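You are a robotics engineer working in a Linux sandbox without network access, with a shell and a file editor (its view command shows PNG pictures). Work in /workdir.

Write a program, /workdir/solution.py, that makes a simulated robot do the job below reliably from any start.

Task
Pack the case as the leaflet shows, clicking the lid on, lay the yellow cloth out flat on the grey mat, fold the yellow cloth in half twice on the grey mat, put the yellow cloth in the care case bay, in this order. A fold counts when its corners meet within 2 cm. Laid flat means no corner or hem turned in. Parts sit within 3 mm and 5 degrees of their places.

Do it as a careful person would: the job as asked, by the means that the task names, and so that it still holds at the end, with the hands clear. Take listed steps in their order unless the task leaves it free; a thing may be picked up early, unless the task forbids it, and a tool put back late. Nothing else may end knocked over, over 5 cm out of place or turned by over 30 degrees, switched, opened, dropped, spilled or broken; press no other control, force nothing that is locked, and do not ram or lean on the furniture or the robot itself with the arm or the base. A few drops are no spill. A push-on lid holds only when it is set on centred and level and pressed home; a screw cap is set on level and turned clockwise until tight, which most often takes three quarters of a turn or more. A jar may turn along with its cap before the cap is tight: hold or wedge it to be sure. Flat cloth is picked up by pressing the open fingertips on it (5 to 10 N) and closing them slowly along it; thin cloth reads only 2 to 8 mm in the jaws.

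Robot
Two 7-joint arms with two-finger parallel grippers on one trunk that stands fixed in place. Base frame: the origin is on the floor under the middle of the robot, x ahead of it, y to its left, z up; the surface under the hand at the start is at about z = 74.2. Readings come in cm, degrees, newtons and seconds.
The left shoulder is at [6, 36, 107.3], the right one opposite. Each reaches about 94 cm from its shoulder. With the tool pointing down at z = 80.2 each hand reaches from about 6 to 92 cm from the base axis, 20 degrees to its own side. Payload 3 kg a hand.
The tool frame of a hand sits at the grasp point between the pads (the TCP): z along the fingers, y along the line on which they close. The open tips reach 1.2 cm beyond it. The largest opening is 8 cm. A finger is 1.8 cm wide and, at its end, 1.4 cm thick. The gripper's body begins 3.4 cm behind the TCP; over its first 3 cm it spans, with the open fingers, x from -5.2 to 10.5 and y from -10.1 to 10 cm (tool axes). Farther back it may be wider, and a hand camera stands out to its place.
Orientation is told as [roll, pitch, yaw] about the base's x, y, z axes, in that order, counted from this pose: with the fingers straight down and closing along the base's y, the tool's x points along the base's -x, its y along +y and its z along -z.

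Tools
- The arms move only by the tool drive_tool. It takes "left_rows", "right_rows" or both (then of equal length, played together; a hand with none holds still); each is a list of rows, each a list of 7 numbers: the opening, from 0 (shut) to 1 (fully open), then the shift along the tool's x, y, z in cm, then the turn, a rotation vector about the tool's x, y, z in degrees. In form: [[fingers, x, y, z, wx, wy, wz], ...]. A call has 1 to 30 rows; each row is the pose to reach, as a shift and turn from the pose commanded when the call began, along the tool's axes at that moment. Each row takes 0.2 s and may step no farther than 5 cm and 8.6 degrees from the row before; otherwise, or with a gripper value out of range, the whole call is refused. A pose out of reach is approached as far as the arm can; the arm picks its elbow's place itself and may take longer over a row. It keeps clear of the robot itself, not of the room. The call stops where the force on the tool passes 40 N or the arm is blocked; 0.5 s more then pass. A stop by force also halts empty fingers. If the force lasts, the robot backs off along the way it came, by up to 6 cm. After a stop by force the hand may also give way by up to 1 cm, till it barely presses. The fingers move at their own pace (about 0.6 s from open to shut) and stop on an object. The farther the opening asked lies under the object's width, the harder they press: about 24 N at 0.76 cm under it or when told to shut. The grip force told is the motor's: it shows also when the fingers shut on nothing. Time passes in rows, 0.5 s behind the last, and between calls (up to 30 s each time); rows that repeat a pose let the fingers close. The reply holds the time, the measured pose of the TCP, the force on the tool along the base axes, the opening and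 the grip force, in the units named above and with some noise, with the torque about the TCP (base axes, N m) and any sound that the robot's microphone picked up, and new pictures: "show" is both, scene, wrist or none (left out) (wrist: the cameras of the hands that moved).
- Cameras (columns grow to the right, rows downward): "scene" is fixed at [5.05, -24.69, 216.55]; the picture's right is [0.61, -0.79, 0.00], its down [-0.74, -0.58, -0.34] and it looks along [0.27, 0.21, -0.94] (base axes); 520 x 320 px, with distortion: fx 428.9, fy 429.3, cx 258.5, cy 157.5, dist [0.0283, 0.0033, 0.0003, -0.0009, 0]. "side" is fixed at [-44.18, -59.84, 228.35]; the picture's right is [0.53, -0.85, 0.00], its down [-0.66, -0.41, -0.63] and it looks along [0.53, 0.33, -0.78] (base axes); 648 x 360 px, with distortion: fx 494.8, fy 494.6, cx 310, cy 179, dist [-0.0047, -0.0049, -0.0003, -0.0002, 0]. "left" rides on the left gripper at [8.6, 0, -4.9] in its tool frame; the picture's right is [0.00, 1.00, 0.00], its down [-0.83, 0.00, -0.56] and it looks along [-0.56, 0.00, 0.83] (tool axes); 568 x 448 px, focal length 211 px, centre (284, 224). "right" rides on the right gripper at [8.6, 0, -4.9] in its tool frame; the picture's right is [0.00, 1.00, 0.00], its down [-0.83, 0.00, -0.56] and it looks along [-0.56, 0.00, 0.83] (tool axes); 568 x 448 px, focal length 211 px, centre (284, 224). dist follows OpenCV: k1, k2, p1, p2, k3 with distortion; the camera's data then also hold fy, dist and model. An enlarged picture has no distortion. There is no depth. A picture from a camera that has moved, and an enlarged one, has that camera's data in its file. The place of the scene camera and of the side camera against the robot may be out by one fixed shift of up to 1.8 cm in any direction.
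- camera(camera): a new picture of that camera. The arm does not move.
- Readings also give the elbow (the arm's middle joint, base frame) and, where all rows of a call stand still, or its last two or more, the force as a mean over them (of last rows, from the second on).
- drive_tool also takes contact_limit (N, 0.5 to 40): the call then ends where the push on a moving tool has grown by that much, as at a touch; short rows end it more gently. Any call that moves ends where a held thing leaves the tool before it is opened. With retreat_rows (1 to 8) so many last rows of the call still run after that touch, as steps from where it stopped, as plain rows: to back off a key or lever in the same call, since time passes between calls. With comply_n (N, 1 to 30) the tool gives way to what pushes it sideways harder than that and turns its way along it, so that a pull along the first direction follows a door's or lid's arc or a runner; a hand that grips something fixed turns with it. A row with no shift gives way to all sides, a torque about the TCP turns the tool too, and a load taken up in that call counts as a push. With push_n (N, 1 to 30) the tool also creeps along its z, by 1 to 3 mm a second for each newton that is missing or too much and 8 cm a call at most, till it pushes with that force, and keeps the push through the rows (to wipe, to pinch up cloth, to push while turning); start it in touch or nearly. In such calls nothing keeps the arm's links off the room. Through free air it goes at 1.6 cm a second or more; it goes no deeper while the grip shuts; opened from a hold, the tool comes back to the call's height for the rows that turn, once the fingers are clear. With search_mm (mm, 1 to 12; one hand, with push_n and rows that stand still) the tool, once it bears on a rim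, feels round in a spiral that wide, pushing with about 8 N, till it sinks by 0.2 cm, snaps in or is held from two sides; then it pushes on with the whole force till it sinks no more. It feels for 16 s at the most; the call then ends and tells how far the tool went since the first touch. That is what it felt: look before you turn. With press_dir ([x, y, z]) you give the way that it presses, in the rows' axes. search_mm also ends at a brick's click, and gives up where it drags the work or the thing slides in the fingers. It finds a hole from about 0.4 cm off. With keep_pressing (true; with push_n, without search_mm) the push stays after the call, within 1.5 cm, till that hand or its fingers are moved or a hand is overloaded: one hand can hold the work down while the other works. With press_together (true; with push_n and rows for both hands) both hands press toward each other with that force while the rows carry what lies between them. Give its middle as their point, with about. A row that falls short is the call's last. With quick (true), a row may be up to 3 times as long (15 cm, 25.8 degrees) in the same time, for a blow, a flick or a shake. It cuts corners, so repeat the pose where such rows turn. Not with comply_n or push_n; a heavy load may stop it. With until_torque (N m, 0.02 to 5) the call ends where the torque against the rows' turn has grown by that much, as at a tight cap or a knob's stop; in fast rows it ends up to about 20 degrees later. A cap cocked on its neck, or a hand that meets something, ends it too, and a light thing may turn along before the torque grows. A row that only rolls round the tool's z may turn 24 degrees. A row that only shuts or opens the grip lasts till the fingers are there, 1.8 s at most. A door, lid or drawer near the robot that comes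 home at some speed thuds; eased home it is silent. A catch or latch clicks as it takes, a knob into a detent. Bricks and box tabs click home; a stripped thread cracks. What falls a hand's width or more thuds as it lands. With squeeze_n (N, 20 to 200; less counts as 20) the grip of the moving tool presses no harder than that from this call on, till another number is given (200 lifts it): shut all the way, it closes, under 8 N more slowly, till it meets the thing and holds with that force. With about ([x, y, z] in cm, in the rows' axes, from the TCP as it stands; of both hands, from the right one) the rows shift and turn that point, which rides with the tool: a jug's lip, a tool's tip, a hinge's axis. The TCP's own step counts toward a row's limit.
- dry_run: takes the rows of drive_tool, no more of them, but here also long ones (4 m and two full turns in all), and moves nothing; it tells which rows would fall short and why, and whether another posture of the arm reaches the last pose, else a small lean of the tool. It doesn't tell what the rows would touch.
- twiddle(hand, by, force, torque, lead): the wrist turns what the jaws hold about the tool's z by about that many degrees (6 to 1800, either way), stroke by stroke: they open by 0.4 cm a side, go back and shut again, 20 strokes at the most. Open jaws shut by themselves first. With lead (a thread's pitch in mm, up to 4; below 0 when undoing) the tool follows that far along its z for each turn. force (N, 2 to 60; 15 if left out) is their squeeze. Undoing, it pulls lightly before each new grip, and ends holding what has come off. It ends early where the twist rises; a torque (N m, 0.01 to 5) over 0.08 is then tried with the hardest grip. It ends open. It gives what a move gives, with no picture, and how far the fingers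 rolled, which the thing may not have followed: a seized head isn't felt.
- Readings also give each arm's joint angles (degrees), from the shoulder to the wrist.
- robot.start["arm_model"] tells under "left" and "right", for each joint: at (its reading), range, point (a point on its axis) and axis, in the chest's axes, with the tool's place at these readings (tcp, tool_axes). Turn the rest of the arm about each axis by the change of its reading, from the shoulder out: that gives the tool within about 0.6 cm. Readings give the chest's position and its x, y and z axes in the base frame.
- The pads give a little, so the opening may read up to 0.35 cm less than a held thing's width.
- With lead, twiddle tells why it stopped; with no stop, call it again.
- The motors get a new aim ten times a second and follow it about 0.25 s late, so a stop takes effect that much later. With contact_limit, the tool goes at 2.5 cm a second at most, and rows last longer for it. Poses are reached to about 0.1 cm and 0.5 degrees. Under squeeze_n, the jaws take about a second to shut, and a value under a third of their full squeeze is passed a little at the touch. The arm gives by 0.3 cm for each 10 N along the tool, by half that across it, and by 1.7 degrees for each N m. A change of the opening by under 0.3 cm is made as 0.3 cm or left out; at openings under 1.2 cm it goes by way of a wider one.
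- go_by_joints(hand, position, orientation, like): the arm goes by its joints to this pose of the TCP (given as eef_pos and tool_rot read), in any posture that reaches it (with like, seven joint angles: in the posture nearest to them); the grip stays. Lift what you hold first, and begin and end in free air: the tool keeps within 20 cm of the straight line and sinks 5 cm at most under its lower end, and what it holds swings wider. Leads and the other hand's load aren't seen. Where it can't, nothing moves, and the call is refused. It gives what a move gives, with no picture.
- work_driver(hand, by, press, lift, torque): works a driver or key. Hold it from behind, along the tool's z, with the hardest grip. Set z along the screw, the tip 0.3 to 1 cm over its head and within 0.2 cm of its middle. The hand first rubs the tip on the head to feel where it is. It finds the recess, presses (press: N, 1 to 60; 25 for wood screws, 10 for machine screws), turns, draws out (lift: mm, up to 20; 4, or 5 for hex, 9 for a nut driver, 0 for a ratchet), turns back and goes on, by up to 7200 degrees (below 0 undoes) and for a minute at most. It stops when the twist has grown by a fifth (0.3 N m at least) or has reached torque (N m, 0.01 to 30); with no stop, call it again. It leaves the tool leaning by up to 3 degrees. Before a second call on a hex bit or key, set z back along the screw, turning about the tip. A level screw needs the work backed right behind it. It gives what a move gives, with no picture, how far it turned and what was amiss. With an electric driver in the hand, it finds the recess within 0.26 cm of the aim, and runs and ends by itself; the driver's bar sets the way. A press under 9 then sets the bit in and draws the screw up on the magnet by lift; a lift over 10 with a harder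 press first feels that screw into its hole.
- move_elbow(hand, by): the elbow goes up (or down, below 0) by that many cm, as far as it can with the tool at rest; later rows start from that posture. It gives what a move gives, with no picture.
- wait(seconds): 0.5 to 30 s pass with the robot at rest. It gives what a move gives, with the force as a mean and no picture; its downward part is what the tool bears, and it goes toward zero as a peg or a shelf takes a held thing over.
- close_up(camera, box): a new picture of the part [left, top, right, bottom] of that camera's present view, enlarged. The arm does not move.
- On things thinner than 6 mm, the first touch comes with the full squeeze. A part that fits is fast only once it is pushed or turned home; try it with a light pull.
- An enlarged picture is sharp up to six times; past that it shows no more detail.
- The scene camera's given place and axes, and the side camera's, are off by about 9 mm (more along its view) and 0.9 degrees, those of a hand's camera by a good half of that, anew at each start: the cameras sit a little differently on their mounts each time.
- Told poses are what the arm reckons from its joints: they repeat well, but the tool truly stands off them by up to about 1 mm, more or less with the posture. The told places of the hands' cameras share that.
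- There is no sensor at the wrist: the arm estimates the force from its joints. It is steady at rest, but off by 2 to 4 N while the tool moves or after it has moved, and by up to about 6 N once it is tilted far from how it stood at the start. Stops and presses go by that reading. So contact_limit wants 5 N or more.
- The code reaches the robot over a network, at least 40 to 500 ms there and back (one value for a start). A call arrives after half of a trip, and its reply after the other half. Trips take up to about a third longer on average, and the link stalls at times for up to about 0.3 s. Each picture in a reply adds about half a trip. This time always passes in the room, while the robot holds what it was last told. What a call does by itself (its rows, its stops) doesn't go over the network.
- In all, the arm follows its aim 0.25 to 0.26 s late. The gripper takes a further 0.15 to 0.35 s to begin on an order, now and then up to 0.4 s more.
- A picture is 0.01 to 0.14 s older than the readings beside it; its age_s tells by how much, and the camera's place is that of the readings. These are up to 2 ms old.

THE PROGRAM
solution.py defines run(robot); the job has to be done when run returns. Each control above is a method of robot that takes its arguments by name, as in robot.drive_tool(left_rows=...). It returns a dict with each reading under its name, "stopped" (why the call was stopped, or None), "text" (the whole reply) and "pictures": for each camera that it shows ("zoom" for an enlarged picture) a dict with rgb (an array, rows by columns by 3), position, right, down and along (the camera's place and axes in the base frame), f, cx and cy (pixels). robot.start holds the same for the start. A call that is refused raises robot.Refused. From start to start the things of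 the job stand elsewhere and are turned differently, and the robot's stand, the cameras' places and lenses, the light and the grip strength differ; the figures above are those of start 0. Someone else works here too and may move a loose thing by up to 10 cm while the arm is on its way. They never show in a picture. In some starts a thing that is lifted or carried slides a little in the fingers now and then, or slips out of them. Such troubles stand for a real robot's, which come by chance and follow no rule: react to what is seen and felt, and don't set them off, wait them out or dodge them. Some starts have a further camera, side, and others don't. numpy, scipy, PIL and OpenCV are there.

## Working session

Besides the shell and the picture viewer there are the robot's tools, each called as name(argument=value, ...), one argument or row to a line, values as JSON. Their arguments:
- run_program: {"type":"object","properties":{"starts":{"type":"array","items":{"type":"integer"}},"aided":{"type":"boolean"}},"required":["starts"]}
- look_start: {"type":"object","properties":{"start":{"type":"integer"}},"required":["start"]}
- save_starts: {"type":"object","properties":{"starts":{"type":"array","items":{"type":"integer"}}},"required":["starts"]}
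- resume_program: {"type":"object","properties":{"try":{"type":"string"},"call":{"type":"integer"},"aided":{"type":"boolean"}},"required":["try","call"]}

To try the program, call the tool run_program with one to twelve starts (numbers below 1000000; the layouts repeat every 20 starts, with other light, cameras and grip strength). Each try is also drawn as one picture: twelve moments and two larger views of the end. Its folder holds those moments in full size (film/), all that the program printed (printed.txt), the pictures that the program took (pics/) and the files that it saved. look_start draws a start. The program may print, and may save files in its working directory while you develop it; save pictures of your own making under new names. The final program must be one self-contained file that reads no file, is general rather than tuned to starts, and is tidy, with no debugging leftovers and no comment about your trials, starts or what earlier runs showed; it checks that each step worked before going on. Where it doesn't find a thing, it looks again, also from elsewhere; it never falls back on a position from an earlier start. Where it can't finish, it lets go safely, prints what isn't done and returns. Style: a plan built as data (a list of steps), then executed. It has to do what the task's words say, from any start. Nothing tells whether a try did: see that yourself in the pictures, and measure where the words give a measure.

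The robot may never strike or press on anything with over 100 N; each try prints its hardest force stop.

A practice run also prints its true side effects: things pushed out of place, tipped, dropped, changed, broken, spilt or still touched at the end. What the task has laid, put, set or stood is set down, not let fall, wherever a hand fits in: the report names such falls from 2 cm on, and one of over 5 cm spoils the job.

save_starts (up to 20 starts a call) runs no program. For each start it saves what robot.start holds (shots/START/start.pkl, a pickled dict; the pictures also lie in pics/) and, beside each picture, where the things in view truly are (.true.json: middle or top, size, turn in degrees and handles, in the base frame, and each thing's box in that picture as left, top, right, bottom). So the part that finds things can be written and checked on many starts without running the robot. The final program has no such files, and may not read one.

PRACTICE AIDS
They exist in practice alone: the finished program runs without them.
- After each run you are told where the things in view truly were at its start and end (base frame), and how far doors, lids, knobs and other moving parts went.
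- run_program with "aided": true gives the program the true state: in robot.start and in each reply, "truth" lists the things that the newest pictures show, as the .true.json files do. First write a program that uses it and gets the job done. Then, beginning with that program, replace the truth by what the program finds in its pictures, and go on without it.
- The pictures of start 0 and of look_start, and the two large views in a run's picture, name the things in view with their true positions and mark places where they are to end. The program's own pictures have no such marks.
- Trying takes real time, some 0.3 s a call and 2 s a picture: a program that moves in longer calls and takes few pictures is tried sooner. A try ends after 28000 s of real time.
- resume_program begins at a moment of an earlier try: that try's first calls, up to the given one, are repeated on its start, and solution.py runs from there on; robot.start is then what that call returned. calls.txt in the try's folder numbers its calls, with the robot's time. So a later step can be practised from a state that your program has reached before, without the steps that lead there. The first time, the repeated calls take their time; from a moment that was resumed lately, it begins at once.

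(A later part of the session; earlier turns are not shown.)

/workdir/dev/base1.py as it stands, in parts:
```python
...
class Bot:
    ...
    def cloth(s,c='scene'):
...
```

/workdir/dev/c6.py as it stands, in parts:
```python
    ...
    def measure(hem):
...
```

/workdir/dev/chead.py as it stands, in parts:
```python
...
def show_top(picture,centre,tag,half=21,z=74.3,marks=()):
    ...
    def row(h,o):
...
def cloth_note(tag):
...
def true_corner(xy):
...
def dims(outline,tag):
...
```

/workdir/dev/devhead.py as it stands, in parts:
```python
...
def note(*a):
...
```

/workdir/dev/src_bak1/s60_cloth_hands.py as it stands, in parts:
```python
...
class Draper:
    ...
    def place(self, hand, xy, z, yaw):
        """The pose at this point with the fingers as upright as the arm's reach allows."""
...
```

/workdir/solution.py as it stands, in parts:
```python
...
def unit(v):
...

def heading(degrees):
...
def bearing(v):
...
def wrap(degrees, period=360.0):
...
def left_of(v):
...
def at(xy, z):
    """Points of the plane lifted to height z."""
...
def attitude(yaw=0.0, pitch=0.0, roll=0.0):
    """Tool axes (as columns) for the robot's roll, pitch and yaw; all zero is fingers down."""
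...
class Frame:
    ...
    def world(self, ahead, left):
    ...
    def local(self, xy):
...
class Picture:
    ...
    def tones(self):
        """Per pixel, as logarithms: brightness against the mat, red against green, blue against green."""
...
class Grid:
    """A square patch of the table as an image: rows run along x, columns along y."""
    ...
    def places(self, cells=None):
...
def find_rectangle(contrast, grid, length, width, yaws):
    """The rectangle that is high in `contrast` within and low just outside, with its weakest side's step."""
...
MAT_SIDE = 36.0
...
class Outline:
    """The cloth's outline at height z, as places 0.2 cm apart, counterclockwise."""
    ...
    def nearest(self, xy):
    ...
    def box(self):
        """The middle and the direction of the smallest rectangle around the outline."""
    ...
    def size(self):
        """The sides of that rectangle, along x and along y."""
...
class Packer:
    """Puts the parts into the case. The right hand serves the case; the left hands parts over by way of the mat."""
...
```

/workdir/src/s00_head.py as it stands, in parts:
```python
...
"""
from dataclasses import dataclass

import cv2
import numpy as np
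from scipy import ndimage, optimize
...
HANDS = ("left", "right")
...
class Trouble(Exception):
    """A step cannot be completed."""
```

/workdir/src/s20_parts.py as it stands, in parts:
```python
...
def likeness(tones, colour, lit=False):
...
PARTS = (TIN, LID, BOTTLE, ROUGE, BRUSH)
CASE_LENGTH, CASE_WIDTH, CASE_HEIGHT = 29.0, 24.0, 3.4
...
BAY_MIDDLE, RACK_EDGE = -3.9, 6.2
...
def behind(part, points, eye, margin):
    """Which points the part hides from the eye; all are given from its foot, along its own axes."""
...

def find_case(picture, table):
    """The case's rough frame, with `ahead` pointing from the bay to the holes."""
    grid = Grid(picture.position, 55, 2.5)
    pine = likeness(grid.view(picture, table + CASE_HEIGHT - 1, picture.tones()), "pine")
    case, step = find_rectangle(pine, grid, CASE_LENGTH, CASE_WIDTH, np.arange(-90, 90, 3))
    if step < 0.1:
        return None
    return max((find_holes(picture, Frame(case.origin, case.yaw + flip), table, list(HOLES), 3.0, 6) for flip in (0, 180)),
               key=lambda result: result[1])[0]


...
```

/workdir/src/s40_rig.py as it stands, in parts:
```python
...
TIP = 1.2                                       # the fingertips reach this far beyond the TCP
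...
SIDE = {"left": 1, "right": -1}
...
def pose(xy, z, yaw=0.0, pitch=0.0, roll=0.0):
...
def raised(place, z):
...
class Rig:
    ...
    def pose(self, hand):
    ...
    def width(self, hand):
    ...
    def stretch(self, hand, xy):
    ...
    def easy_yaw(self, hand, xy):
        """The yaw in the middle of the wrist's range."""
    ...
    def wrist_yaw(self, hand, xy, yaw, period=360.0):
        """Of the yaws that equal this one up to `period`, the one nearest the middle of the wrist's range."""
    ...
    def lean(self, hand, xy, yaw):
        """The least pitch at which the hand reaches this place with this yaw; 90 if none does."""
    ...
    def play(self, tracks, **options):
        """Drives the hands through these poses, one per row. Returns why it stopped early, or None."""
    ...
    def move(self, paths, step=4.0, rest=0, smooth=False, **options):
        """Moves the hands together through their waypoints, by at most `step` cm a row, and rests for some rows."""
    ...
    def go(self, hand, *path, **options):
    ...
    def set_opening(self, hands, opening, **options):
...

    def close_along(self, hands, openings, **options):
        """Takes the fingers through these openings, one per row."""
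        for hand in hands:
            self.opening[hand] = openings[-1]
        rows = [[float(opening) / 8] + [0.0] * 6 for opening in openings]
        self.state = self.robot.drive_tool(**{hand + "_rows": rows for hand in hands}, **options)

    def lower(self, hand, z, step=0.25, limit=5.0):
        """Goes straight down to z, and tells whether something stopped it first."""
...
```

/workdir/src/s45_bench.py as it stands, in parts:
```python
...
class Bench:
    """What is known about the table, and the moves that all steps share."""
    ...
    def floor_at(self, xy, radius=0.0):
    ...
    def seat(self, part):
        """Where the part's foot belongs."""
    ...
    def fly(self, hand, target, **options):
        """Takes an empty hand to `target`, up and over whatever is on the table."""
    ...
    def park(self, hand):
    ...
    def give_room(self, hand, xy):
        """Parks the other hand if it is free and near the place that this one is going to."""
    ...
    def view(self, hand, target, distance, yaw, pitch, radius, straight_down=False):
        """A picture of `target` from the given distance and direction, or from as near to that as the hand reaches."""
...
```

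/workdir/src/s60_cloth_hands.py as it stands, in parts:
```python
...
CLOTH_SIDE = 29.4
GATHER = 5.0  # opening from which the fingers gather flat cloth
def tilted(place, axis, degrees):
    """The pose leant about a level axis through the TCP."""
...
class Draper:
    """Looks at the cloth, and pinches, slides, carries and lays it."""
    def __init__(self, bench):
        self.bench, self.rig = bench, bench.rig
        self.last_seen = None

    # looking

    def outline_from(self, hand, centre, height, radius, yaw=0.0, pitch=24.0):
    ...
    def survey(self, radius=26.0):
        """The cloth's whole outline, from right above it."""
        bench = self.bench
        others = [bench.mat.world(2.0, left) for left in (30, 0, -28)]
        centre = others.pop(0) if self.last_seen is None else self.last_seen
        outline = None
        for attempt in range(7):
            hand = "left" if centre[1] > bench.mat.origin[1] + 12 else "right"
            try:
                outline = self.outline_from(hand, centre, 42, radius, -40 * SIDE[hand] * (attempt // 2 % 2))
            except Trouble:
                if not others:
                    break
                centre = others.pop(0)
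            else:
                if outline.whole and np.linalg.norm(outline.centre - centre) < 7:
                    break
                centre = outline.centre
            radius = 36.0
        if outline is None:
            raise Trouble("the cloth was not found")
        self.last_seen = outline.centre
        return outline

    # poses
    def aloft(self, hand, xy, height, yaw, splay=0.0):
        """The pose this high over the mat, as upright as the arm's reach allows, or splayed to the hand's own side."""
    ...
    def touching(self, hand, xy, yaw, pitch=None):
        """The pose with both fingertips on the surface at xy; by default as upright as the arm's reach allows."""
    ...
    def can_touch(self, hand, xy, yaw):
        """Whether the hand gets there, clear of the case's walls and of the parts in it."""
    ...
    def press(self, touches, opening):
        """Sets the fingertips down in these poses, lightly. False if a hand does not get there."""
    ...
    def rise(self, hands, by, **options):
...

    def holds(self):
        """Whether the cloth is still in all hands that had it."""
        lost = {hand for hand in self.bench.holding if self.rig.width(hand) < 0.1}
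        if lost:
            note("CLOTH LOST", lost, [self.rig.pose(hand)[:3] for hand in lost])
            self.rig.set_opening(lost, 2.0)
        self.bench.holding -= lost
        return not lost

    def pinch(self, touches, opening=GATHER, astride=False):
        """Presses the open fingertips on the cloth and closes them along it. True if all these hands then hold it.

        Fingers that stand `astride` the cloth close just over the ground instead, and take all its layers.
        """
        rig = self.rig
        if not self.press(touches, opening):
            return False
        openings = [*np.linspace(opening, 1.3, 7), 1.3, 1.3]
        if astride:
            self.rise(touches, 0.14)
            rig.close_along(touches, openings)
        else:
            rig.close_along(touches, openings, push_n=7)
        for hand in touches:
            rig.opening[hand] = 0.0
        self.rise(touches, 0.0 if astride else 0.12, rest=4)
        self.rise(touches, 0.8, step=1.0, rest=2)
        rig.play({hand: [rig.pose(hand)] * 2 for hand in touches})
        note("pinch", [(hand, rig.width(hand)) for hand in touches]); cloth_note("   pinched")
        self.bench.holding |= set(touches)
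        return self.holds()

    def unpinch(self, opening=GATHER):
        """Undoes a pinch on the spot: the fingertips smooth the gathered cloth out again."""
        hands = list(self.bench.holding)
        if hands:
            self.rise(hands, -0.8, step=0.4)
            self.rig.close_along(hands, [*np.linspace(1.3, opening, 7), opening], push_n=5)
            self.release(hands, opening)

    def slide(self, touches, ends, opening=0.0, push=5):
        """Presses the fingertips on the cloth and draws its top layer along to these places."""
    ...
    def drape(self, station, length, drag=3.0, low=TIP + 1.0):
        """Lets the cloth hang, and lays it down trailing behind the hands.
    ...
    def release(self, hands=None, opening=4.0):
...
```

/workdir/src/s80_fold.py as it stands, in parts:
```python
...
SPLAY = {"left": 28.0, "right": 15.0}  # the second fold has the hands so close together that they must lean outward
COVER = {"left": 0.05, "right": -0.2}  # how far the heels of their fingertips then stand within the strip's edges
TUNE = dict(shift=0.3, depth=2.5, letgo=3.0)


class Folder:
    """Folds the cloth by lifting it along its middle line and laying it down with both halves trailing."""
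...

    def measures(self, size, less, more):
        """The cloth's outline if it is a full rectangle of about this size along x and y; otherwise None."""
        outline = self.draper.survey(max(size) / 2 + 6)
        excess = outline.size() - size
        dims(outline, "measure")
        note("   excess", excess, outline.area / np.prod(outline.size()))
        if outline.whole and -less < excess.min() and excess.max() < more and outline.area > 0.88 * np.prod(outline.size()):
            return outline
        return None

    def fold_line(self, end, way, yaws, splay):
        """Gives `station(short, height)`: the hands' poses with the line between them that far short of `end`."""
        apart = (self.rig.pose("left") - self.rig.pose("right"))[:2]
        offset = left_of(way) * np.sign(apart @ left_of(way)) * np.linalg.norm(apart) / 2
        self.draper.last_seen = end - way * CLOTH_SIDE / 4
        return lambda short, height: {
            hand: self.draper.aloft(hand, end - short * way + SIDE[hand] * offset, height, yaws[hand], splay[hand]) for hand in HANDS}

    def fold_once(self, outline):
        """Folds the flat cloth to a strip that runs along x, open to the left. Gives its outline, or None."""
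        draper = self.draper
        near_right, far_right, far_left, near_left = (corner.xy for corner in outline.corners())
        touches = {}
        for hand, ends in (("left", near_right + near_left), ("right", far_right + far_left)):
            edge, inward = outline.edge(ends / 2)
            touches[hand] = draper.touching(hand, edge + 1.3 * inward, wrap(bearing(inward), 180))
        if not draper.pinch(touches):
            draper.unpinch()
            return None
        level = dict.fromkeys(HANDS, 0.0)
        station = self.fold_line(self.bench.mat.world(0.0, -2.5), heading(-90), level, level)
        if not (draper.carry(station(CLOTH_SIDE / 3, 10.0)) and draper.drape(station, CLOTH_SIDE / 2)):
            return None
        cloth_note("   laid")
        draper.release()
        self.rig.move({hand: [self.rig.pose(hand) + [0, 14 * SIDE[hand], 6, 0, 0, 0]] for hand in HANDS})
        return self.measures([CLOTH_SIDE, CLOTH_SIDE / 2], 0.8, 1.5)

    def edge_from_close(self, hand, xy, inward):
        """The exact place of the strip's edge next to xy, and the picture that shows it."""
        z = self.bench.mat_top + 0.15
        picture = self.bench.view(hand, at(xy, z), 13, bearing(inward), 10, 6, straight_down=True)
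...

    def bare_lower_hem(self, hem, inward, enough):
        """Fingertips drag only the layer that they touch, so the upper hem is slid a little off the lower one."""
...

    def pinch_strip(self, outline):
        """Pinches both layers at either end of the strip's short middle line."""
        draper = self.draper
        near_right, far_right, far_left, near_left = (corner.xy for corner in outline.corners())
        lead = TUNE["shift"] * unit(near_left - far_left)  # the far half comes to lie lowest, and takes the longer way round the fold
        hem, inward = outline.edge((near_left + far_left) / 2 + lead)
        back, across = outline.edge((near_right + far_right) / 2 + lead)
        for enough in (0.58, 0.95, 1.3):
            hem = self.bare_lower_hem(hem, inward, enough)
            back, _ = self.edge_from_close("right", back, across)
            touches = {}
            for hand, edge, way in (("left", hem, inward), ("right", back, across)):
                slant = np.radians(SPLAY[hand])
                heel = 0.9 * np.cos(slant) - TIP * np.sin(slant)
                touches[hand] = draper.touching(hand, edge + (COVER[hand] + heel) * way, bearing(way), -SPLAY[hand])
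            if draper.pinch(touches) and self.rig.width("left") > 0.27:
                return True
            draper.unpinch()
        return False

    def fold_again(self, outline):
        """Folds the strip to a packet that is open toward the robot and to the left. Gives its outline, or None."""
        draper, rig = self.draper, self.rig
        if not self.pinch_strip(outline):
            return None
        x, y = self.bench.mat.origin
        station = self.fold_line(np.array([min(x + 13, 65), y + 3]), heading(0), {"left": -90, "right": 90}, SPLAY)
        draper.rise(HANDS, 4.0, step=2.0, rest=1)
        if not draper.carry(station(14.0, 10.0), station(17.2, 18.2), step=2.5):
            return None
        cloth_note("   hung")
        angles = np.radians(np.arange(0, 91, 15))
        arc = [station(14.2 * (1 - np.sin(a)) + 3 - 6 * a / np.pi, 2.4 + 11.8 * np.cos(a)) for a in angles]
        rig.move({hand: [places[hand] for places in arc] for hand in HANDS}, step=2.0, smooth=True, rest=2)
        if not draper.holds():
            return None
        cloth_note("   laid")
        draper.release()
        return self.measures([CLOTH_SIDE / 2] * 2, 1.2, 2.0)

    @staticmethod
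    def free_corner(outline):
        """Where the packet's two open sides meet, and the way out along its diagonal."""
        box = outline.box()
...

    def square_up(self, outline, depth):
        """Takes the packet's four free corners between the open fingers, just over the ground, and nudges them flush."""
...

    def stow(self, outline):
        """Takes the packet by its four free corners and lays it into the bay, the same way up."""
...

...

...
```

```bash
cd /workdir; cp -r src src_bak_1135; python3 - <<'E'
import re
def sub(f,a,b):
    s=open(f).read(); assert s.count(a)==1,(f,a,s.count(a)); open(f,'w').write(s.replace(a,b))
sub('src/s00_head.py','from dataclasses import dataclass\n','from dataclasses import dataclass\nfrom functools import partial\nfrom typing import Callable\n')
sub('src/s40_rig.py','''    def close_along(self, hands, openings, **options):
        """Takes the fingers through these openings, one per row."""
        for hand in hands:
            self.opening[hand] = openings[-1]
        rows = [[float(opening) / 8] + [0.0] * 6 for opening in openings]
        self.state = self.robot.drive_tool(**{hand + "_rows": rows for hand in hands}, **options)
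''','''    def close_along(self, hands, openings, anchor=(0.0, 0.0), **options):
        """Takes the fingers through these openings, one per row. The finger toward `anchor` keeps its place."""
        rows = {}
        for hand in hands:
            self.opening[hand] = float(openings[-1])
            drift = at(anchor, 0.0) @ attitude(*self.pose(hand)[3:]) / 2
            rows[hand + "_rows"] = [[float(opening) / 8, *((openings[0] - opening) * drift).tolist(), 0.0, 0.0, 0.0]
                                    for opening in openings]
        self.state = self.robot.drive_tool(**rows, **options)
''')
f='src/s60_cloth_hands.py'
sub(f,'''        self.last_seen = None

''','''        self.last_seen = None  # where to look for the cloth first
        self.outline = None    # as of the last survey

''')
sub(f,'''outline = self.outline_from(hand, centre, 42, radius, -40 * SIDE[hand] * (attempt // 2 % 2))''','''outline = self.outline_from(hand, centre, 43, radius, -40 * SIDE[hand] * (attempt // 2 % 2), 18.0)''')
sub(f,'''        self.last_seen = outline.centre
        return outline
''','''        self.last_seen, self.outline = outline.centre, outline
        return outline
''')
s=open(f).read()
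a=s.index('    def pinch(self'); b=s.index('    def unpinch')
s=s[:a]+'''    def pinch(self, touches, opening=GATHER, anchor=np.zeros(2), push=7):
        """Presses the open fingertips on the cloth and closes them along it. True if all these hands then hold it.

        The finger toward `anchor` keeps its place, and the other one does the gathering.
        """
        rig = self.rig
        if not self.press(touches, opening):
            return False
        rig.close_along(touches, [*np.linspace(opening, 1.3, 7), 1.3, 1.3], anchor, push_n=push)
        for hand in touches:
            rig.opening[hand] = 0.0
        rig.move({hand: [rig.pose(hand) + pose(0.45 * anchor, 0.12)] for hand in touches}, rest=4)
        self.rise(touches, 0.8, step=1.0, rest=2)
        rig.play({hand: [rig.pose(hand)] * 2 for hand in touches})
        note("pinch", [(hand, rig.width(hand)) for hand in touches]); cloth_note("   pinched")
        self.bench.holding |= set(touches)
        return self.holds()

'''+s[b:]
s=s.replace('''    def holds(self):''','''    def step_aside(self, hands):
        self.rig.move({hand: [self.rig.pose(hand) + pose((0, 14 * SIDE[hand]), 6)] for hand in hands})

    def holds(self):''')
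open(f,'w').write(s)
E
cat > src/s70_spread.py <<'E'
# ---------------------------------------------------------------- the job: laying the cloth out flat

INSET = 2.4  # how far from its tip a corner is pinched
# Ways to pinch a corner: (inset, opening, turn of the jaws from closing along the diagonal).
PINCHES = ((INSET, GATHER, 0.0), (3.0, 4.6, 0.0), (3.0, 4.4, -45.0), (3.4, 4.6, -90.0))
ROOM_FOR_TWO = -21.0  # right of this y, the left hand does not fit in before the right one


@dataclass
class Hem:
    """A side of the cloth's outline: its end for each hand, the way along x that it faces when held, and its flaw."""
    ends: dict
    way: int
    flaw: float

    @property
    def askew(self):
        return wrap(bearing(self.ends["left"].xy - self.ends["right"].xy) - 90)

    def outward(self, hand):
        """The bearing in which this hand's corner points."""
        return self.askew + bearing([self.way, SIDE[hand]])


class Spreader:
    """Opens the cloth up and lays it out on the mat.

    Cloth that is drawn over the table trails its farthest corner, flat and alone. That gives one corner;
    held there and near the opposite one, it trails a neighbouring one. Held by two neighbours, it is laid out and smoothed.
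    """

    def __init__(self, draper):
        self.draper, self.bench, self.rig = draper, draper.bench, draper.rig
        self.chance = np.random.default_rng(0)
        self.setbacks = 0
        self.twist = {}  # hand -> its yaw less the bearing in which the held corner points

    @property
    def middle(self):
        """Where the middle of the flat cloth belongs: on the mat, a little away from the case."""
        return self.bench.mat.world(0.0, 1.2)

    @property
    def open_ground(self):
        """A place beside the case and before the leaflet that both hands reach well."""
        x, y = self.bench.mat.origin
        return np.array([np.clip(50, x - 10, x + 4), np.clip(-2, y + 10, y + 20)])

    # judging

    def lies_flat(self, outline):
        """Whether the outline is a square on the mat, with whole corners and straight hems."""
        corners = outline.corners()
        pairs = list(zip(corners, corners[1:] + corners[:1]))
        sides = [np.linalg.norm(a.xy - b.xy) for a, b in pairs]
        bends = [outline.bend(a, b) for a, b in pairs]
        out = np.abs(self.bench.mat.local([corner.xy for corner in corners])).max()
        note("flat?", outline.area, np.array(sides), np.array([c.flaw for c in corners]), np.array(bends), out)
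        return (outline.whole and outline.area > 0.975 * CLOTH_SIDE ** 2 and min(sides) > CLOTH_SIDE - 1.2
                and max(corner.flaw for corner in corners) < 1 and max(bends) < 0.9 and out < MAT_SIDE / 2 - 0.3)

    @staticmethod
    def hems(outline):
        """The right, far, left and near side. One that is straight and of full length, with a clean corner, has little flaw."""
        corners, hems = outline.corners(), []
        for first, second in zip(corners, corners[1:] + corners[:1]):
            way = 1 if (second.xy - first.xy) @ heading(135) > 0 else -1
            right, left = (first, second)[::way]
            flaw = (min(first.flaw, second.flaw) + max(first.flaw, second.flaw) / 5 + outline.bend(first, second) / 3
                    + abs(np.linalg.norm(first.xy - second.xy) - CLOTH_SIDE + 1) / 6)
            hems.append(Hem({"left": left, "right": right}, way, flaw))
        return hems

    def can_take(self, hem):
        left, right = (hem.ends[hand].xy[1] for hand in HANDS)
        return ((left > right + 15 or left > max(right - 7, ROOM_FOR_TWO))
                and all(self.pinches(hand, hem.ends[hand].xy, hem.outward(hand)) for hand in HANDS))

    def curl(self, outline, corner):
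        """Where this corner should reach, and by how much it falls short. Seen from outside, one that stands up does too."""
        hand = "left" if corner.xy[1] > outline.centre[1] else "right"
        apex, z = outline.apex(corner), self.bench.mat_top + 0.15
        picture = self.bench.view(hand, at(apex, z), 24, -90 * SIDE[hand], 0, 10)
        close = Outline(picture, apex, z, 11)
        tip = close.tip(int(np.argmax(close.points @ unit(apex - outline.centre))))
        show_top(picture, apex, 'ear', 8, marks=[tip.xy, close.apex(tip)])
        note("curl", apex, close.apex(tip) - apex, np.linalg.norm(close.apex(tip) - tip.xy), true_corner(apex))
        return hand, apex, np.linalg.norm(close.apex(tip) - tip.xy)

    # steps

    def pinches(self, hand, tip, outward, later=None):
        """The ways in which the hand can pinch a tip that points along the bearing `outward`: (pose, opening).

        The jaws stand so that the wrist is at ease when the tip points along the bearing `later`.
        """
        later = 70 * SIDE[hand] if later is None else later
        at_ease = self.rig.easy_yaw(hand, self.middle + [0, 12 * SIDE[hand]])
        ways = []
        for inset, opening, swing in PINCHES:
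            xy = tip - inset * heading(outward)
            twists = sorted((SIDE[hand] * swing + side for side in (-90, 90)), key=lambda twist: abs(wrap(later + twist - at_ease)))
            yaws = self.rig.wrist_yaw(hand, xy, outward + np.array(twists))
            ways += [(self.draper.touching(hand, xy, yaw), opening) for yaw in yaws if self.draper.can_touch(hand, xy, yaw)][:1]
        return ways

    def take(self, hand, tip, outward, later=None, skip=0):
        """Pinches the cloth by a tip. Flat cloth may slide under a finger, so it tries one way after the other."""
        for touch, opening in self.pinches(hand, tip, outward, later)[skip:]:
            self.twist[hand] = touch[3] - outward
            note("   take", hand, wrap(self.twist[hand]), true_corner(tip))
            if self.draper.pinch({hand: touch}, opening):
                return True
        return False

    def take_likeliest_corner(self, outline):
        """Pinches the tip of the heap that looks most like a corner, with the left hand if that reaches it."""
        tips = [(min(tip.flaw, 3.0), tip.xy, bearing(-tip.inward)) for tip in outline.tips()] + [(4.0, outline.centre, 0.0)]
        choices = [(flaw + self.chance.uniform(0, self.setbacks) + 10 * (hand == "right"), hand, xy, outward)
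                   for flaw, xy, outward in tips for hand in HANDS if self.pinches(hand, xy, outward)]
        if not choices:
            raise Trouble("the cloth lies out of reach")
        return self.take(*min(choices, key=lambda choice: choice[0])[1:])

    def yaw_for(self, hand, xy, outward):
        """The yaw at which the held corner points along the bearing `outward`, or else against it."""
        yaw = self.rig.wrist_yaw(hand, xy, outward + self.twist[hand])
        return yaw if abs(yaw - self.rig.easy_yaw(hand, xy)) < 130 else self.rig.wrist_yaw(hand, xy, yaw, 180)

    def trail_out(self, hand):
        """Hangs the cloth from one hand and lays it along the open ground, toward the left."""
        draper = self.draper
        end = self.open_ground + [0, 24 if hand == "left" else 20]
        yaw = self.yaw_for(hand, end, 90.0) if hand == "left" else 60.0
        self.bench.give_room(hand, end - [0, 45 * (hand == "left")])
        start = self.rig.pose(hand)
        draper.last_seen = start[:2]
        if not draper.carry({hand: draper.aloft(hand, start[:2], max(start[2] - self.bench.mat_top, 30), start[3])}):
            return False
        draper.last_seen = self.open_ground + [0, 10]
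        return (draper.drape(lambda short, height: {hand: draper.aloft(hand, end - [0, short], height, yaw)}, 40, 5, 4.0)
                and draper.carry({hand: draper.aloft(hand, end - [0, 2.5], 3.5, yaw, 20.0 * (hand == "left"))}))

    @staticmethod
    def trailing_corner(outline, way):
        """The point that reaches farthest along the bearing `way`, and the bearing in which it points."""
        tip = outline.tip(int(np.argmax(outline.points @ heading(way))))
        note("trailing", tip.xy, tip.angle, tip.crooked, true_corner(tip.xy))
        return tip.xy, way + np.clip(wrap(bearing(-tip.inward) - way), -50, 50)

    def look_behind(self, expected, yaw):
        """The outline of the trailing end, as the free right hand sees it; None if there is no cloth."""
        try:
            return self.draper.outline_from("right", expected, 27, 17, yaw)
        except Trouble:
            return None

    def take_across(self):
        """With the cloth in one hand: gets a corner into the left hand, and a hem near the opposite corner into the right."""
        draper, rig = self.draper, self.rig
        for _ in range(4):
            hand, = self.bench.holding
            if not self.trail_out(hand):
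                return False
            outline = self.look_behind(self.open_ground - [0, 11], 30) if hand == "left" else None
            if outline:
                corner, outward = self.trailing_corner(outline, -90)
                note("   length", np.linalg.norm(corner - rig.pose("left")[:2]))
                if 28.7 < np.linalg.norm(corner - rig.pose("left")[:2]) < 37:
                    hems = [outline.edge(outline.stretch(outline.nearest(corner), way, way)[0], 2.5) for way in (-6.5, 6.5)]
                    hem, inward = max(hems, key=lambda side: side[1][1])
                    outward += wrap(bearing(-inward) - outward) / 2
                    return self.take("right", hem + 1.6 * inward + INSET * heading(outward), outward)
            draper.release()
            if not self.take("left", *self.trailing_corner(draper.survey(), -90)):
                return False
        return False

    def take_neighbour(self):
        """Lays the cloth down toward the robot, and moves the right hand's hold to the corner that then trails."""
        draper, rig = self.draper, self.rig
        span = np.linalg.norm((rig.pose("left") - rig.pose("right"))[:2]) + 0.5
        end = np.array([max(self.bench.mat.origin[0] - 16, 33), self.open_ground[1]])
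        if not self.lay(end, -1, span, 25.0, 3.0, 0.0):
            return False
        draper.release(["right"])
        if not draper.carry({"left": draper.aloft("left", rig.pose("left")[:2] + [1.0, -1.0], 3.0, rig.pose("left")[3], 12.0)}):
            return False
        outline = self.look_behind(end + [19, -3], 45)
        if not outline:
            return False
        corner, outward = self.trailing_corner(outline, 0)
        note("   apart", np.linalg.norm(corner - rig.pose("left")[:2]))
        return 19 < np.linalg.norm(corner - rig.pose("left")[:2]) < 30 and self.take("right", corner, outward, skip=1)

    def lay(self, end, way, span, length, drag, toe):
        """Hangs the cloth between both hands, turns it to face along x and lays it down, the hands ending beside `end`.

        `toe` is how far the held corners point ahead rather than sideways.
        """
        draper, splay = self.draper, 7.0
        now = {hand: self.rig.pose(hand) for hand in HANDS}
        ends = {hand: end + [0, SIDE[hand] * span / 2] for hand in HANDS}
        yaws = {hand: self.yaw_for(hand, ends[hand], SIDE[hand] * (90 - toe * way)) for hand in HANDS}
        middle, askew = (now["left"] + now["right"])[:2] / 2, wrap(bearing(now["left"] - now["right"]) - 90)

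        def turned(part):
            centre = middle + part * (end - [way * (length + drag - 2.2), 0] - middle)
            return {hand: draper.aloft(hand, centre + SIDE[hand] * span / 2 * heading(90 + (1 - part) * askew),
                                       18 + np.sqrt(part) * (length - 14.5), now[hand][3] + part * (yaws[hand] - now[hand][3]), splay)
                    for hand in HANDS}

        def station(short, height):
            return {hand: draper.aloft(hand, ends[hand] - [way * short, 0], height, yaws[hand], splay * (height > 4)) for hand in HANDS}

        draper.last_seen = end - [way * length / 2, 0]
        parts = np.linspace(0, 1, 1 + int(abs(askew) / 30), endpoint=False)
        return draper.carry(*map(turned, parts)) and draper.drape(station, length, drag)

    def lay_out(self, middle, way, span):
        """Lays the cloth, held by two neighbouring corners, out around this place."""
        return self.lay(middle + [13.0 if way > 0 else -13.5, 0], way, span, CLOTH_SIDE - 2.0, 4.5, 45.0)

    def open_up(self, outline):
        """From any heap to the cloth lying roughly open, where both hands get at all its hems. False if a step fails."""
        return (self.take_likeliest_corner(outline) and self.take_across() and self.take_neighbour()
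                and self.lay_out(np.maximum(self.middle, [0, ROOM_FOR_TWO + 13.5]), 1, 22.7))

    def lay_again(self, hem, way):
        """Takes the cloth by the corners of one hem and lays it out on the mat; against the hem's own way, it turns over."""
        if not all(self.take(hand, hem.ends[hand].xy, hem.outward(hand), bearing([way, SIDE[hand]])) for hand in HANDS):
            return False
        return self.lay_out(self.middle, way, max(np.linalg.norm((self.rig.pose("left") - self.rig.pose("right"))[:2]) - 0.5, 22.0))

    def smooth(self, hem, beyond):
        """Draws the corners of one hem apart, and to `beyond` past their places. The opposite hem unrolls behind."""
        inset, way = 1.9, hem.way
        ends = {hand: self.middle + (CLOTH_SIDE / 2 - inset) * np.array([way, SIDE[hand]]) + [way * beyond, 0.3 * SIDE[hand]]
                for hand in HANDS}
        starts = {hand: tip.xy - inset * np.array([way, SIDE[hand]]) for hand, tip in hem.ends.items()}
        for hand in HANDS:
            ends[hand][0] = way * max(way * ends[hand][0], way * starts[hand][0] + 1.0)
        pitch = {hand: max((self.rig.lean(hand, xy[hand], 0.0) for xy in (starts, ends)), key=abs) for hand in HANDS}
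        self.draper.slide({hand: self.draper.touching(hand, starts[hand], 0.0, pitch[hand]) for hand in HANDS}, ends)
        self.draper.last_seen = self.middle

    def uncurl(self, outline):
        """Sweeps corners that stand up or lie turned in outward, and bends them back. False if there is none."""
        draper, rig, found = self.draper, self.rig, False
        for corner in outline.corners():
            hand, apex, curl = self.curl(outline, corner)
            outward = unit(apex - outline.centre)
            yaws = rig.wrist_yaw(hand, apex, bearing(outward) + np.array([-90, 90]))
            yaws = [yaw for yaw in yaws if draper.can_touch(hand, apex - 2.3 * outward, yaw)]
            if not (yaws and 1.05 < curl < 3.5):
                continue
            found, yaw = True, min(yaws, key=lambda yaw: abs(yaw - rig.easy_yaw(hand, apex)))
            pitch = rig.lean(hand, apex - 2.3 * outward, yaw)
            start, end = (draper.touching(hand, apex - inset * outward, yaw, pitch) + pose((0, 0), 0.4)
                          for inset in (3.6 + 2 * max(curl, 1.7), 2.3))
            rig.opening[hand] = 3.4
            if self.bench.fly(hand, raised(start, self.bench.table + 5)):
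                rig.go(hand, start, end, step=0.8, rest=1)
                rig.play({hand: [rig.pose(hand)] * 5}, push_n=4)
                rig.close_along([hand], [*np.linspace(3.4, 1.3, 5), 0.7, 0.7, 0.7], push_n=7)
                rig.close_along([hand], [*np.linspace(1.3, 3.6, 5), 3.6, 3.6], push_n=7)
                draper.rise([hand], 6.0, step=2.5)
            cloth_note("   uncurled")
        return found

    def put_down(self):
        """After a step that failed: lays down what is still held, and lets go."""
        if len(self.bench.holding) == 1 and self.rig.pose(*self.bench.holding)[2] > self.bench.table + 6:
            self.twist.setdefault("left", -90.0)
            self.trail_out(*self.bench.holding)
        self.draper.release()

    def finish(self):
        """Smooths cloth that lies roughly open on the mat. True once it lies flat."""
        draper = self.draper
        way, smoothed, uncurled = 0, 0, 0
        while True:
            outline = draper.survey()
            share = outline.area / CLOTH_SIDE ** 2
            _, far, _, near = hems = self.hems(outline)
            cloth_note("spread"); note("   hem", np.array([h.flaw for h in hems]), share, smoothed, uncurled)
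            if (share < 0.82 + 0.03 * smoothed or abs(outline.box().yaw) > 20
                    or (np.abs(outline.centre - self.middle) > [8, 4]).any()):
                return False
            if smoothed > 1 and share > 0.97 and uncurled < 2 and self.uncurl(outline):
                uncurled += 1
            elif smoothed > 1 and self.lies_flat(outline):
                return True
            elif smoothed < 4:
                way = -way or min(far, near, key=lambda hem: hem.flaw).way
                drawn, trailing = (far, near)[::way]
                self.smooth(drawn, 3.0 if not smoothed or max(tip.flaw for tip in trailing.ends.values()) > 1 else 0.0)
                smoothed, uncurled = smoothed + 1, min(uncurled, 1)
            else:
                return False

    def spread(self):
        """Lays the cloth out flat on the mat."""
        laid_again = 0
        for _ in range(14):
            self.put_down()
            if self.finish():
                return
            outline = self.draper.outline
            share = outline.area / CLOTH_SIDE ** 2
            hems = [hem for hem in self.hems(outline) if hem.flaw < 2.4 and self.can_take(hem)]
            if hems and share > 0.42 and laid_again < 3:
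                hem = min(hems, key=lambda hem: hem.flaw + abs(hem.askew) / 200)
                tucked_under = share > 0.96 and np.linalg.norm(outline.centre - self.middle) < 4
                note("lay again", hem.askew, hem.way, hem.flaw, tucked_under)
                laid_again, done = laid_again + 1, self.lay_again(hem, -hem.way if tucked_under else hem.way)
            else:
                note("open up")
                laid_again, done = 0, self.open_up(outline)
            if not done: note("step failed")
            self.setbacks += not done
        raise Trouble("the cloth could not be laid out flat")

E
python3 - <<'E'
f='/workdir/src/s80_fold.py'
s=open(f).read()
s=s.replace('TUNE = dict(shift=0.3, depth=2.5, letgo=3.0)\n','')
a=s.index('    def measures'); b=s.index('    def fold_line')
s=s[:a]+'''    def measure(self, size, less, more):
        """The cloth's outline, which has to be a full rectangle of about this size along x and y."""
        outline = self.draper.survey(max(size) / 2 + 6)
        excess = outline.size() - size
        dims(outline, "measure")
        note("   excess", excess, outline.area / np.prod(outline.size()))
        if not (outline.whole and -less < excess.min() and excess.max() < more and outline.area > 0.88 * np.prod(outline.size())):
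            raise Trouble("the corners of the cloth do not meet")
        return outline

    def carry(self, stations, step):
        """Takes the cloth through these stations in one sweep."""
        self.rig.move({hand: [station[hand] for station in stations] for hand in stations[0]}, step=step, smooth=True, rest=2)
        if not self.draper.holds():
            raise Trouble("the cloth slipped out of the fingers")

    def hoist(self, height, splay):
        """The station straight above the hands."""
        return {hand: self.draper.aloft(hand, self.rig.pose(hand)[:2], height, self.rig.pose(hand)[3], splay[hand]) for hand in HANDS}

    def topple(self, way, by, opening):
        """Loosens the pinched ridge, tips it over along `way` so that the fold lies flat, and lets go."""
        hands = list(self.bench.holding)
        self.rig.close_along(hands, [0.9] * 3)
        self.rig.move({hand: [self.rig.pose(hand) + pose(by * way, 0.0)] for hand in hands}, step=1.0, smooth=True, rest=2)
        cloth_note("   toppled")
        self.draper.release(opening=opening)

'''+s[b:]
a=s.index('    def fold_once'); b=s.index('    def edge_from_close')
s=s[:a]+'''    def fold_once(self):
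        """Folds the flat cloth to a strip that runs along x, open to the left."""
        draper, outline = self.draper, self.draper.outline
        near_right, far_right, far_left, near_left = (corner.xy for corner in outline.corners())
        touches = {}
        for hand, ends in (("left", near_right + near_left), ("right", far_right + far_left)):
            edge, inward = outline.edge(ends / 2)
            touches[hand] = draper.touching(hand, edge + 1.3 * inward, wrap(bearing(inward), 180))
        if not draper.pinch(touches):
            draper.unpinch()
            raise Trouble("the cloth could not be pinched")
        level = dict.fromkeys(HANDS, 0.0)
        station = self.fold_line(self.bench.mat.world(0.0, -2.5), heading(-90), level, level)
        if not (draper.carry(station(CLOTH_SIDE / 3, 10.0)) and draper.drape(station, CLOTH_SIDE / 2)):
            raise Trouble("the cloth slipped out of the fingers")
        cloth_note("   laid")
        draper.release()
        draper.step_aside(HANDS)
        self.measure([CLOTH_SIDE, CLOTH_SIDE / 2], 0.8, 1.5)

'''+s[b:]
a=s.index('    def pinch_strip'); b=s.index('    @staticmethod\n    def free_corner')
s=s[:a]+'''    def pinch_strip(self, outline):
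        """Pinches both layers at either end of the strip's short middle line."""
        draper = self.draper
        _, _, far_left, near_left = (corner.xy for corner in outline.corners())
        lead = unit(near_left - far_left)  # the far half comes to lie lowest, and takes the longer way round the fold
        hem, inward = outline.edge((near_left + far_left) / 2 + 0.3 * lead)
        back, across = outline.edge(hem + CLOTH_SIDE / 2 * left_of(lead) + 0.15 * lead)
        for enough in (0.58, 0.95):
            hem = self.bare_lower_hem(hem, inward, enough)
            back, _ = self.edge_from_close("right", back, across)
            draper.step_aside(["right"])
            touches = {}
            for hand, edge, way in (("left", hem, inward), ("right", back, across)):
                slant = np.radians(SPLAY[hand])
                heel = 0.9 * np.cos(slant) - TIP * np.sin(slant)
                touches[hand] = draper.touching(hand, edge + (COVER[hand] + heel) * way, bearing(way), -SPLAY[hand])
            if draper.pinch(touches):
                return
            draper.unpinch()
            draper.step_aside(HANDS)
        raise Trouble("the strip could not be pinched")

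    def fold_again(self):
        """Folds the strip to a packet that is open toward the robot and to the left."""
        self.pinch_strip(self.draper.outline)
        x, y = self.bench.mat.origin
        station = self.fold_line(np.array([np.clip(x + 4, 53, 63), y + 5]), heading(0), {"left": -90, "right": 90}, SPLAY)
        self.carry([self.hoist(18.2, SPLAY)], 2.0)
        self.carry([station(17.2, 18.2)], 2.5)
        cloth_note("   hung")
        self.carry([station(14.2 * (1 - np.sin(angle)) + 3 - 6 * angle / np.pi, 2.4 + 11.8 * np.cos(angle))
                    for angle in np.radians(np.arange(0, 91, 15))], 2.0)
        cloth_note("   laid")
        self.topple(heading(0), 2.1, 4.0)
        self.square_up(self.measure([CLOTH_SIDE / 2] * 2, 1.2, 2.6), 2.4)
        self.measure([CLOTH_SIDE / 2] * 2, 1.2, 1.8)

'''+s[b:]
a=s.index('    def stow')
s=s[:a]+'''    def pinch_spine(self, outline):
        """Pinches all four layers at the middle of the second fold. Gives the bearing in which that edge faces, or None."""
        opening = 3.5
        _, far_right, far_left, _ = (corner.xy for corner in outline.corners())
        edge, inward = outline.edge((far_right + far_left) / 2)
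        touch = self.draper.touching("right", edge + 1.25 * inward, self.rig.wrist_yaw("right", edge, bearing(inward) - 90))
        if self.draper.pinch({"right": tilted(touch, left_of(inward), -3.0)}, opening, inward, push=5):
            return bearing(-inward)
        self.draper.rise(["right"], 6.0, step=2.0)
        return None

    def tow(self, facing):
        """Draws the packet round over the mat, across the wall of the case and into the bay, always spine first."""
        case, start = self.bench.case, self.rig.pose("right")
        entry = case.yaw - 90

        def bend(xy, first, last, radius):
            centre = xy + radius * heading(first + 90)
            return [(centre - radius * heading(way + 90), way) for way in np.linspace(first, last, int(abs(last - first) / 10) + 2)]

        def station(xy, way):
            height = np.interp(case.local(xy)[1], [-4.5, 2, 14, 20], [2.8, 5.6, 5.6, 2.4])
            return {"right": self.draper.aloft("right", xy, height, start[3] + way - facing)}

        about = bend(start[:2], facing, entry - 60, -4.0)
        excess = case.local(bend(about[-1][0], entry - 60, entry, 6.0)[-1][0])[0] - BAY_MIDDLE
        back = bend(about[-1][0] + max(excess, 0) / np.sin(np.radians(60)) * heading(entry - 60), entry - 60, entry, 6.0)
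        inside = [(case.world(BAY_MIDDLE, left), entry) for left in np.linspace(case.local(back[-1][0])[1], -4.5, 13)[1:]]
        for leg in (about, back, inside):
            self.draper.last_seen = leg[-1][0] - 6 * heading(leg[-1][1])
            self.carry([station(*place) for place in leg], 1.5)
            cloth_note("   towed")
        self.topple(heading(entry), 2.0, 2.0)

    def stow(self):
        """Puts the packet into the bay, and sees that it lies there as it was folded."""
        self.bench.follow_case()
        for _ in range(3):
            facing = self.pinch_spine(self.measure([CLOTH_SIDE / 2] * 2, 1.2, 1.8))
            if facing is not None:
                break
        else:
            raise Trouble("the folded cloth could not be pinched")
        self.tow(facing)
        ahead, left = self.bench.case.local(self.measure([CLOTH_SIDE / 2] * 2, 1.4, 2.0).points).T
        note("in bay", ahead.min(), ahead.max(), left.min(), left.max())
        if ahead.min() < -CASE_LENGTH / 2 or ahead.max() > RACK_EDGE + 0.5 or np.abs(left).max() > CASE_WIDTH / 2:
            raise Trouble("the cloth does not lie within the bay")

'''
open(f,'w').write(s)
f='/workdir/src/s45_bench.py'
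s=open(f).read().rstrip('\n')+'''

    def follow_case(self):
        """Looks whether the packed case has been shifted, and takes its new place if so."""
        picture = self.view("right", at(self.case.origin, self.table), 43, 0, 18, 30, straight_down=True)
        case = find_case_outline(picture, self.table, self.case.yaw + np.arange(-16, 16.1, 2))
        note("follow case", case, self.case)
        if case and np.linalg.norm(case.origin - self.case.origin) > 1.5:
            self.case = case
            self.feet.update({part: self.seat(part) for part in self.packed})

    def let_go(self):
        """Sets down whatever the hands still hold, and takes them clear of everything."""
        rig = self.rig
        for hand in HANDS:
            if rig.opening[hand] < rig.width(hand) - 0.1:
                rig.lower(hand, self.floor_at(rig.pose(hand)[:2]) + TIP + 1.0, step=0.5)
                rig.set_opening([hand], rig.width(hand) + 2.0)
        self.holding.clear()
        for hand in HANDS:
            self.park(hand)

'''
open(f,'w').write(s)
f='/workdir/src/s20_parts.py'
s=open(f).read()
a=s.index('def find_case(picture'); b=s.index('    return max((find_holes')
s=s[:a]+'''def find_case_outline(picture, table, yaws):
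    grid = Grid(picture.position, 55, 2.5)
    pine = likeness(grid.view(picture, table + CASE_HEIGHT - 1, picture.tones()), "pine")
    case, step = find_rectangle(pine, grid, CASE_LENGTH, CASE_WIDTH, yaws)
    return case if step > 0.1 else None


def find_case(picture, table):
    """The case's rough frame, with `ahead` pointing from the bay to the holes."""
    case = find_case_outline(picture, table, np.arange(-90, 90, 3))
    if case is None:
        return None
'''+s[b:]
open(f,'w').write(s)
E
cat > src/s90_plan.py <<'E'

# ---------------------------------------------------------------- the plan

SETBACKS_ALLOWED = 6


@dataclass
class Step:
    """One step of the job. Its action checks its own result and raises Trouble if that is not right."""
    goal: str
    action: Callable
    back_to: str = None  # the goal of the step from which the work is then taken up again


def make_plan(bench):
    packer, draper = Packer(bench), Draper(bench)
    spreader, folder = Spreader(draper), Folder(draper)
    lay_flat = "lay the cloth out flat on the mat"
    return [
        Step("find the mat and calibrate the cameras", bench.get_bearings),
        Step("find the case", bench.locate_case),
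        Step("find the parts", packer.survey),
        *(Step(f"pack the {part.name}", partial(packer.pack, part)) for part in PARTS),
        Step(lay_flat, spreader.spread),
        Step("fold the cloth in half", folder.fold_once, lay_flat),
        Step("fold the cloth in half again", folder.fold_again, lay_flat),
        Step("put the cloth in the bay", folder.stow, lay_flat),
    ]


def run(robot):
    bench = Bench(robot)
    plan = make_plan(bench)
    goals = [step.goal for step in plan]
    index, setbacks = 0, 0
    while index < len(plan):
        step = plan[index]
        try:
            step.action()
            note("DONE", step.goal); dev_step(bench, step)
            index += 1
        except (Trouble, robot.Refused) as trouble:
            print(f"Could not {step.goal}: {trouble}.")
            note("TROUBLE", step.goal, trouble)
            setbacks += 1
            if step.back_to is None or setbacks > SETBACKS_ALLOWED:
                break
            index = goals.index(step.back_to)
    bench.let_go()
    print("Not done: " + "; ".join(goals[index:]) + "." if goals[index:] else "The job is done.")
E
cat > dev/full.py <<'E'
CAP=[1e9]
def dev_step(bench,step):
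    if step.goal.endswith('brush'):
        pickle.dump({'table':bench.table,'mat':bench.mat.__dict__,'case':bench.case.__dict__,'mount':bench.rig.mount,'grey':bench.rig.grey},open('bench.pkl','wb'))
        note('PACKED'); CAP[0]=bench.rig.state['clock']+LIMIT
    elif 'cloth' in step.goal: cloth_note('STATE')
    if 'flat' in step.goal: note('FLAT size'); CAP[0]=max(CAP[0],bench.rig.state['clock']+300)
_fin=Spreader.finish
def _f(self):
    if self.rig.state['clock']>CAP[0] or self.rig.state['clock']>HARD: raise Trouble('time cap')
    return _fin(self)
Spreader.finish=_f
LIMIT=600; HARD=1400
E
cat > dev/mkfull.sh <<'E'
#!/bin/bash
cd /workdir; cat src/s[0-9]*.py dev/devhead.py dev/chead.py ${1:-dev/full.py} > solution.py; python3 -m py_compile solution.py; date
E
chmod +x dev/mkfull.sh; dev/mkfull.sh; python3 -m pyflakes solution.py 2>&1 | head; sed -n '/def free_corner/,/def pinch_spine/p' src/s80_fold.py
```

```text
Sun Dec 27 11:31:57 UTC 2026
python3.13: No module named pyflakes
    def free_corner(outline):
        """Where the packet's two open sides meet, and the way out along its diagonal."""
        box = outline.box()
        near = box.local(outline.points[np.linalg.norm(outline.points - outline.corners()[3].xy, axis=1) < 6.0])
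        return box.world(near[:, 0].min(), near[:, 1].max()), heading(box.yaw + 135)

    def square_up(self, outline, depth):
        """Takes the packet's four free corners between the open fingers, just over the ground, and nudges them flush."""
        draper, rig, opening = self.draper, self.rig, 4.0
        corner, outward = self.free_corner(outline)
        contact = corner - (opening / 2 - 0.9) * outward
        yaw = rig.wrist_yaw("right", contact, bearing(outward))
        ahead = contact - depth * outward
        pitch = max((np.clip(rig.lean("right", xy, yaw), -30, 35) for xy in (contact + outward, ahead)), key=abs)
        start, end = (draper.touching("right", xy, yaw, pitch) + [0, 0, 0.15, 0, 0, 0] for xy in (contact + 0.8 * outward, ahead))
        rig.opening["right"] = opening
        self.bench.fly("right", raised(start, self.bench.table + 6))
        rig.go("right", start, step=0.5, rest=1, contact_limit=8)
        rig.go("right", end, step=0.5, rest=1)
        rig.go("right", start + 0.3 * (end - start), step=1.0, rest=1)
        draper.rise(["right"], 6.0, step=2.0)
        cloth_note("   squared")

    def pinch_spine(self, outline):
```

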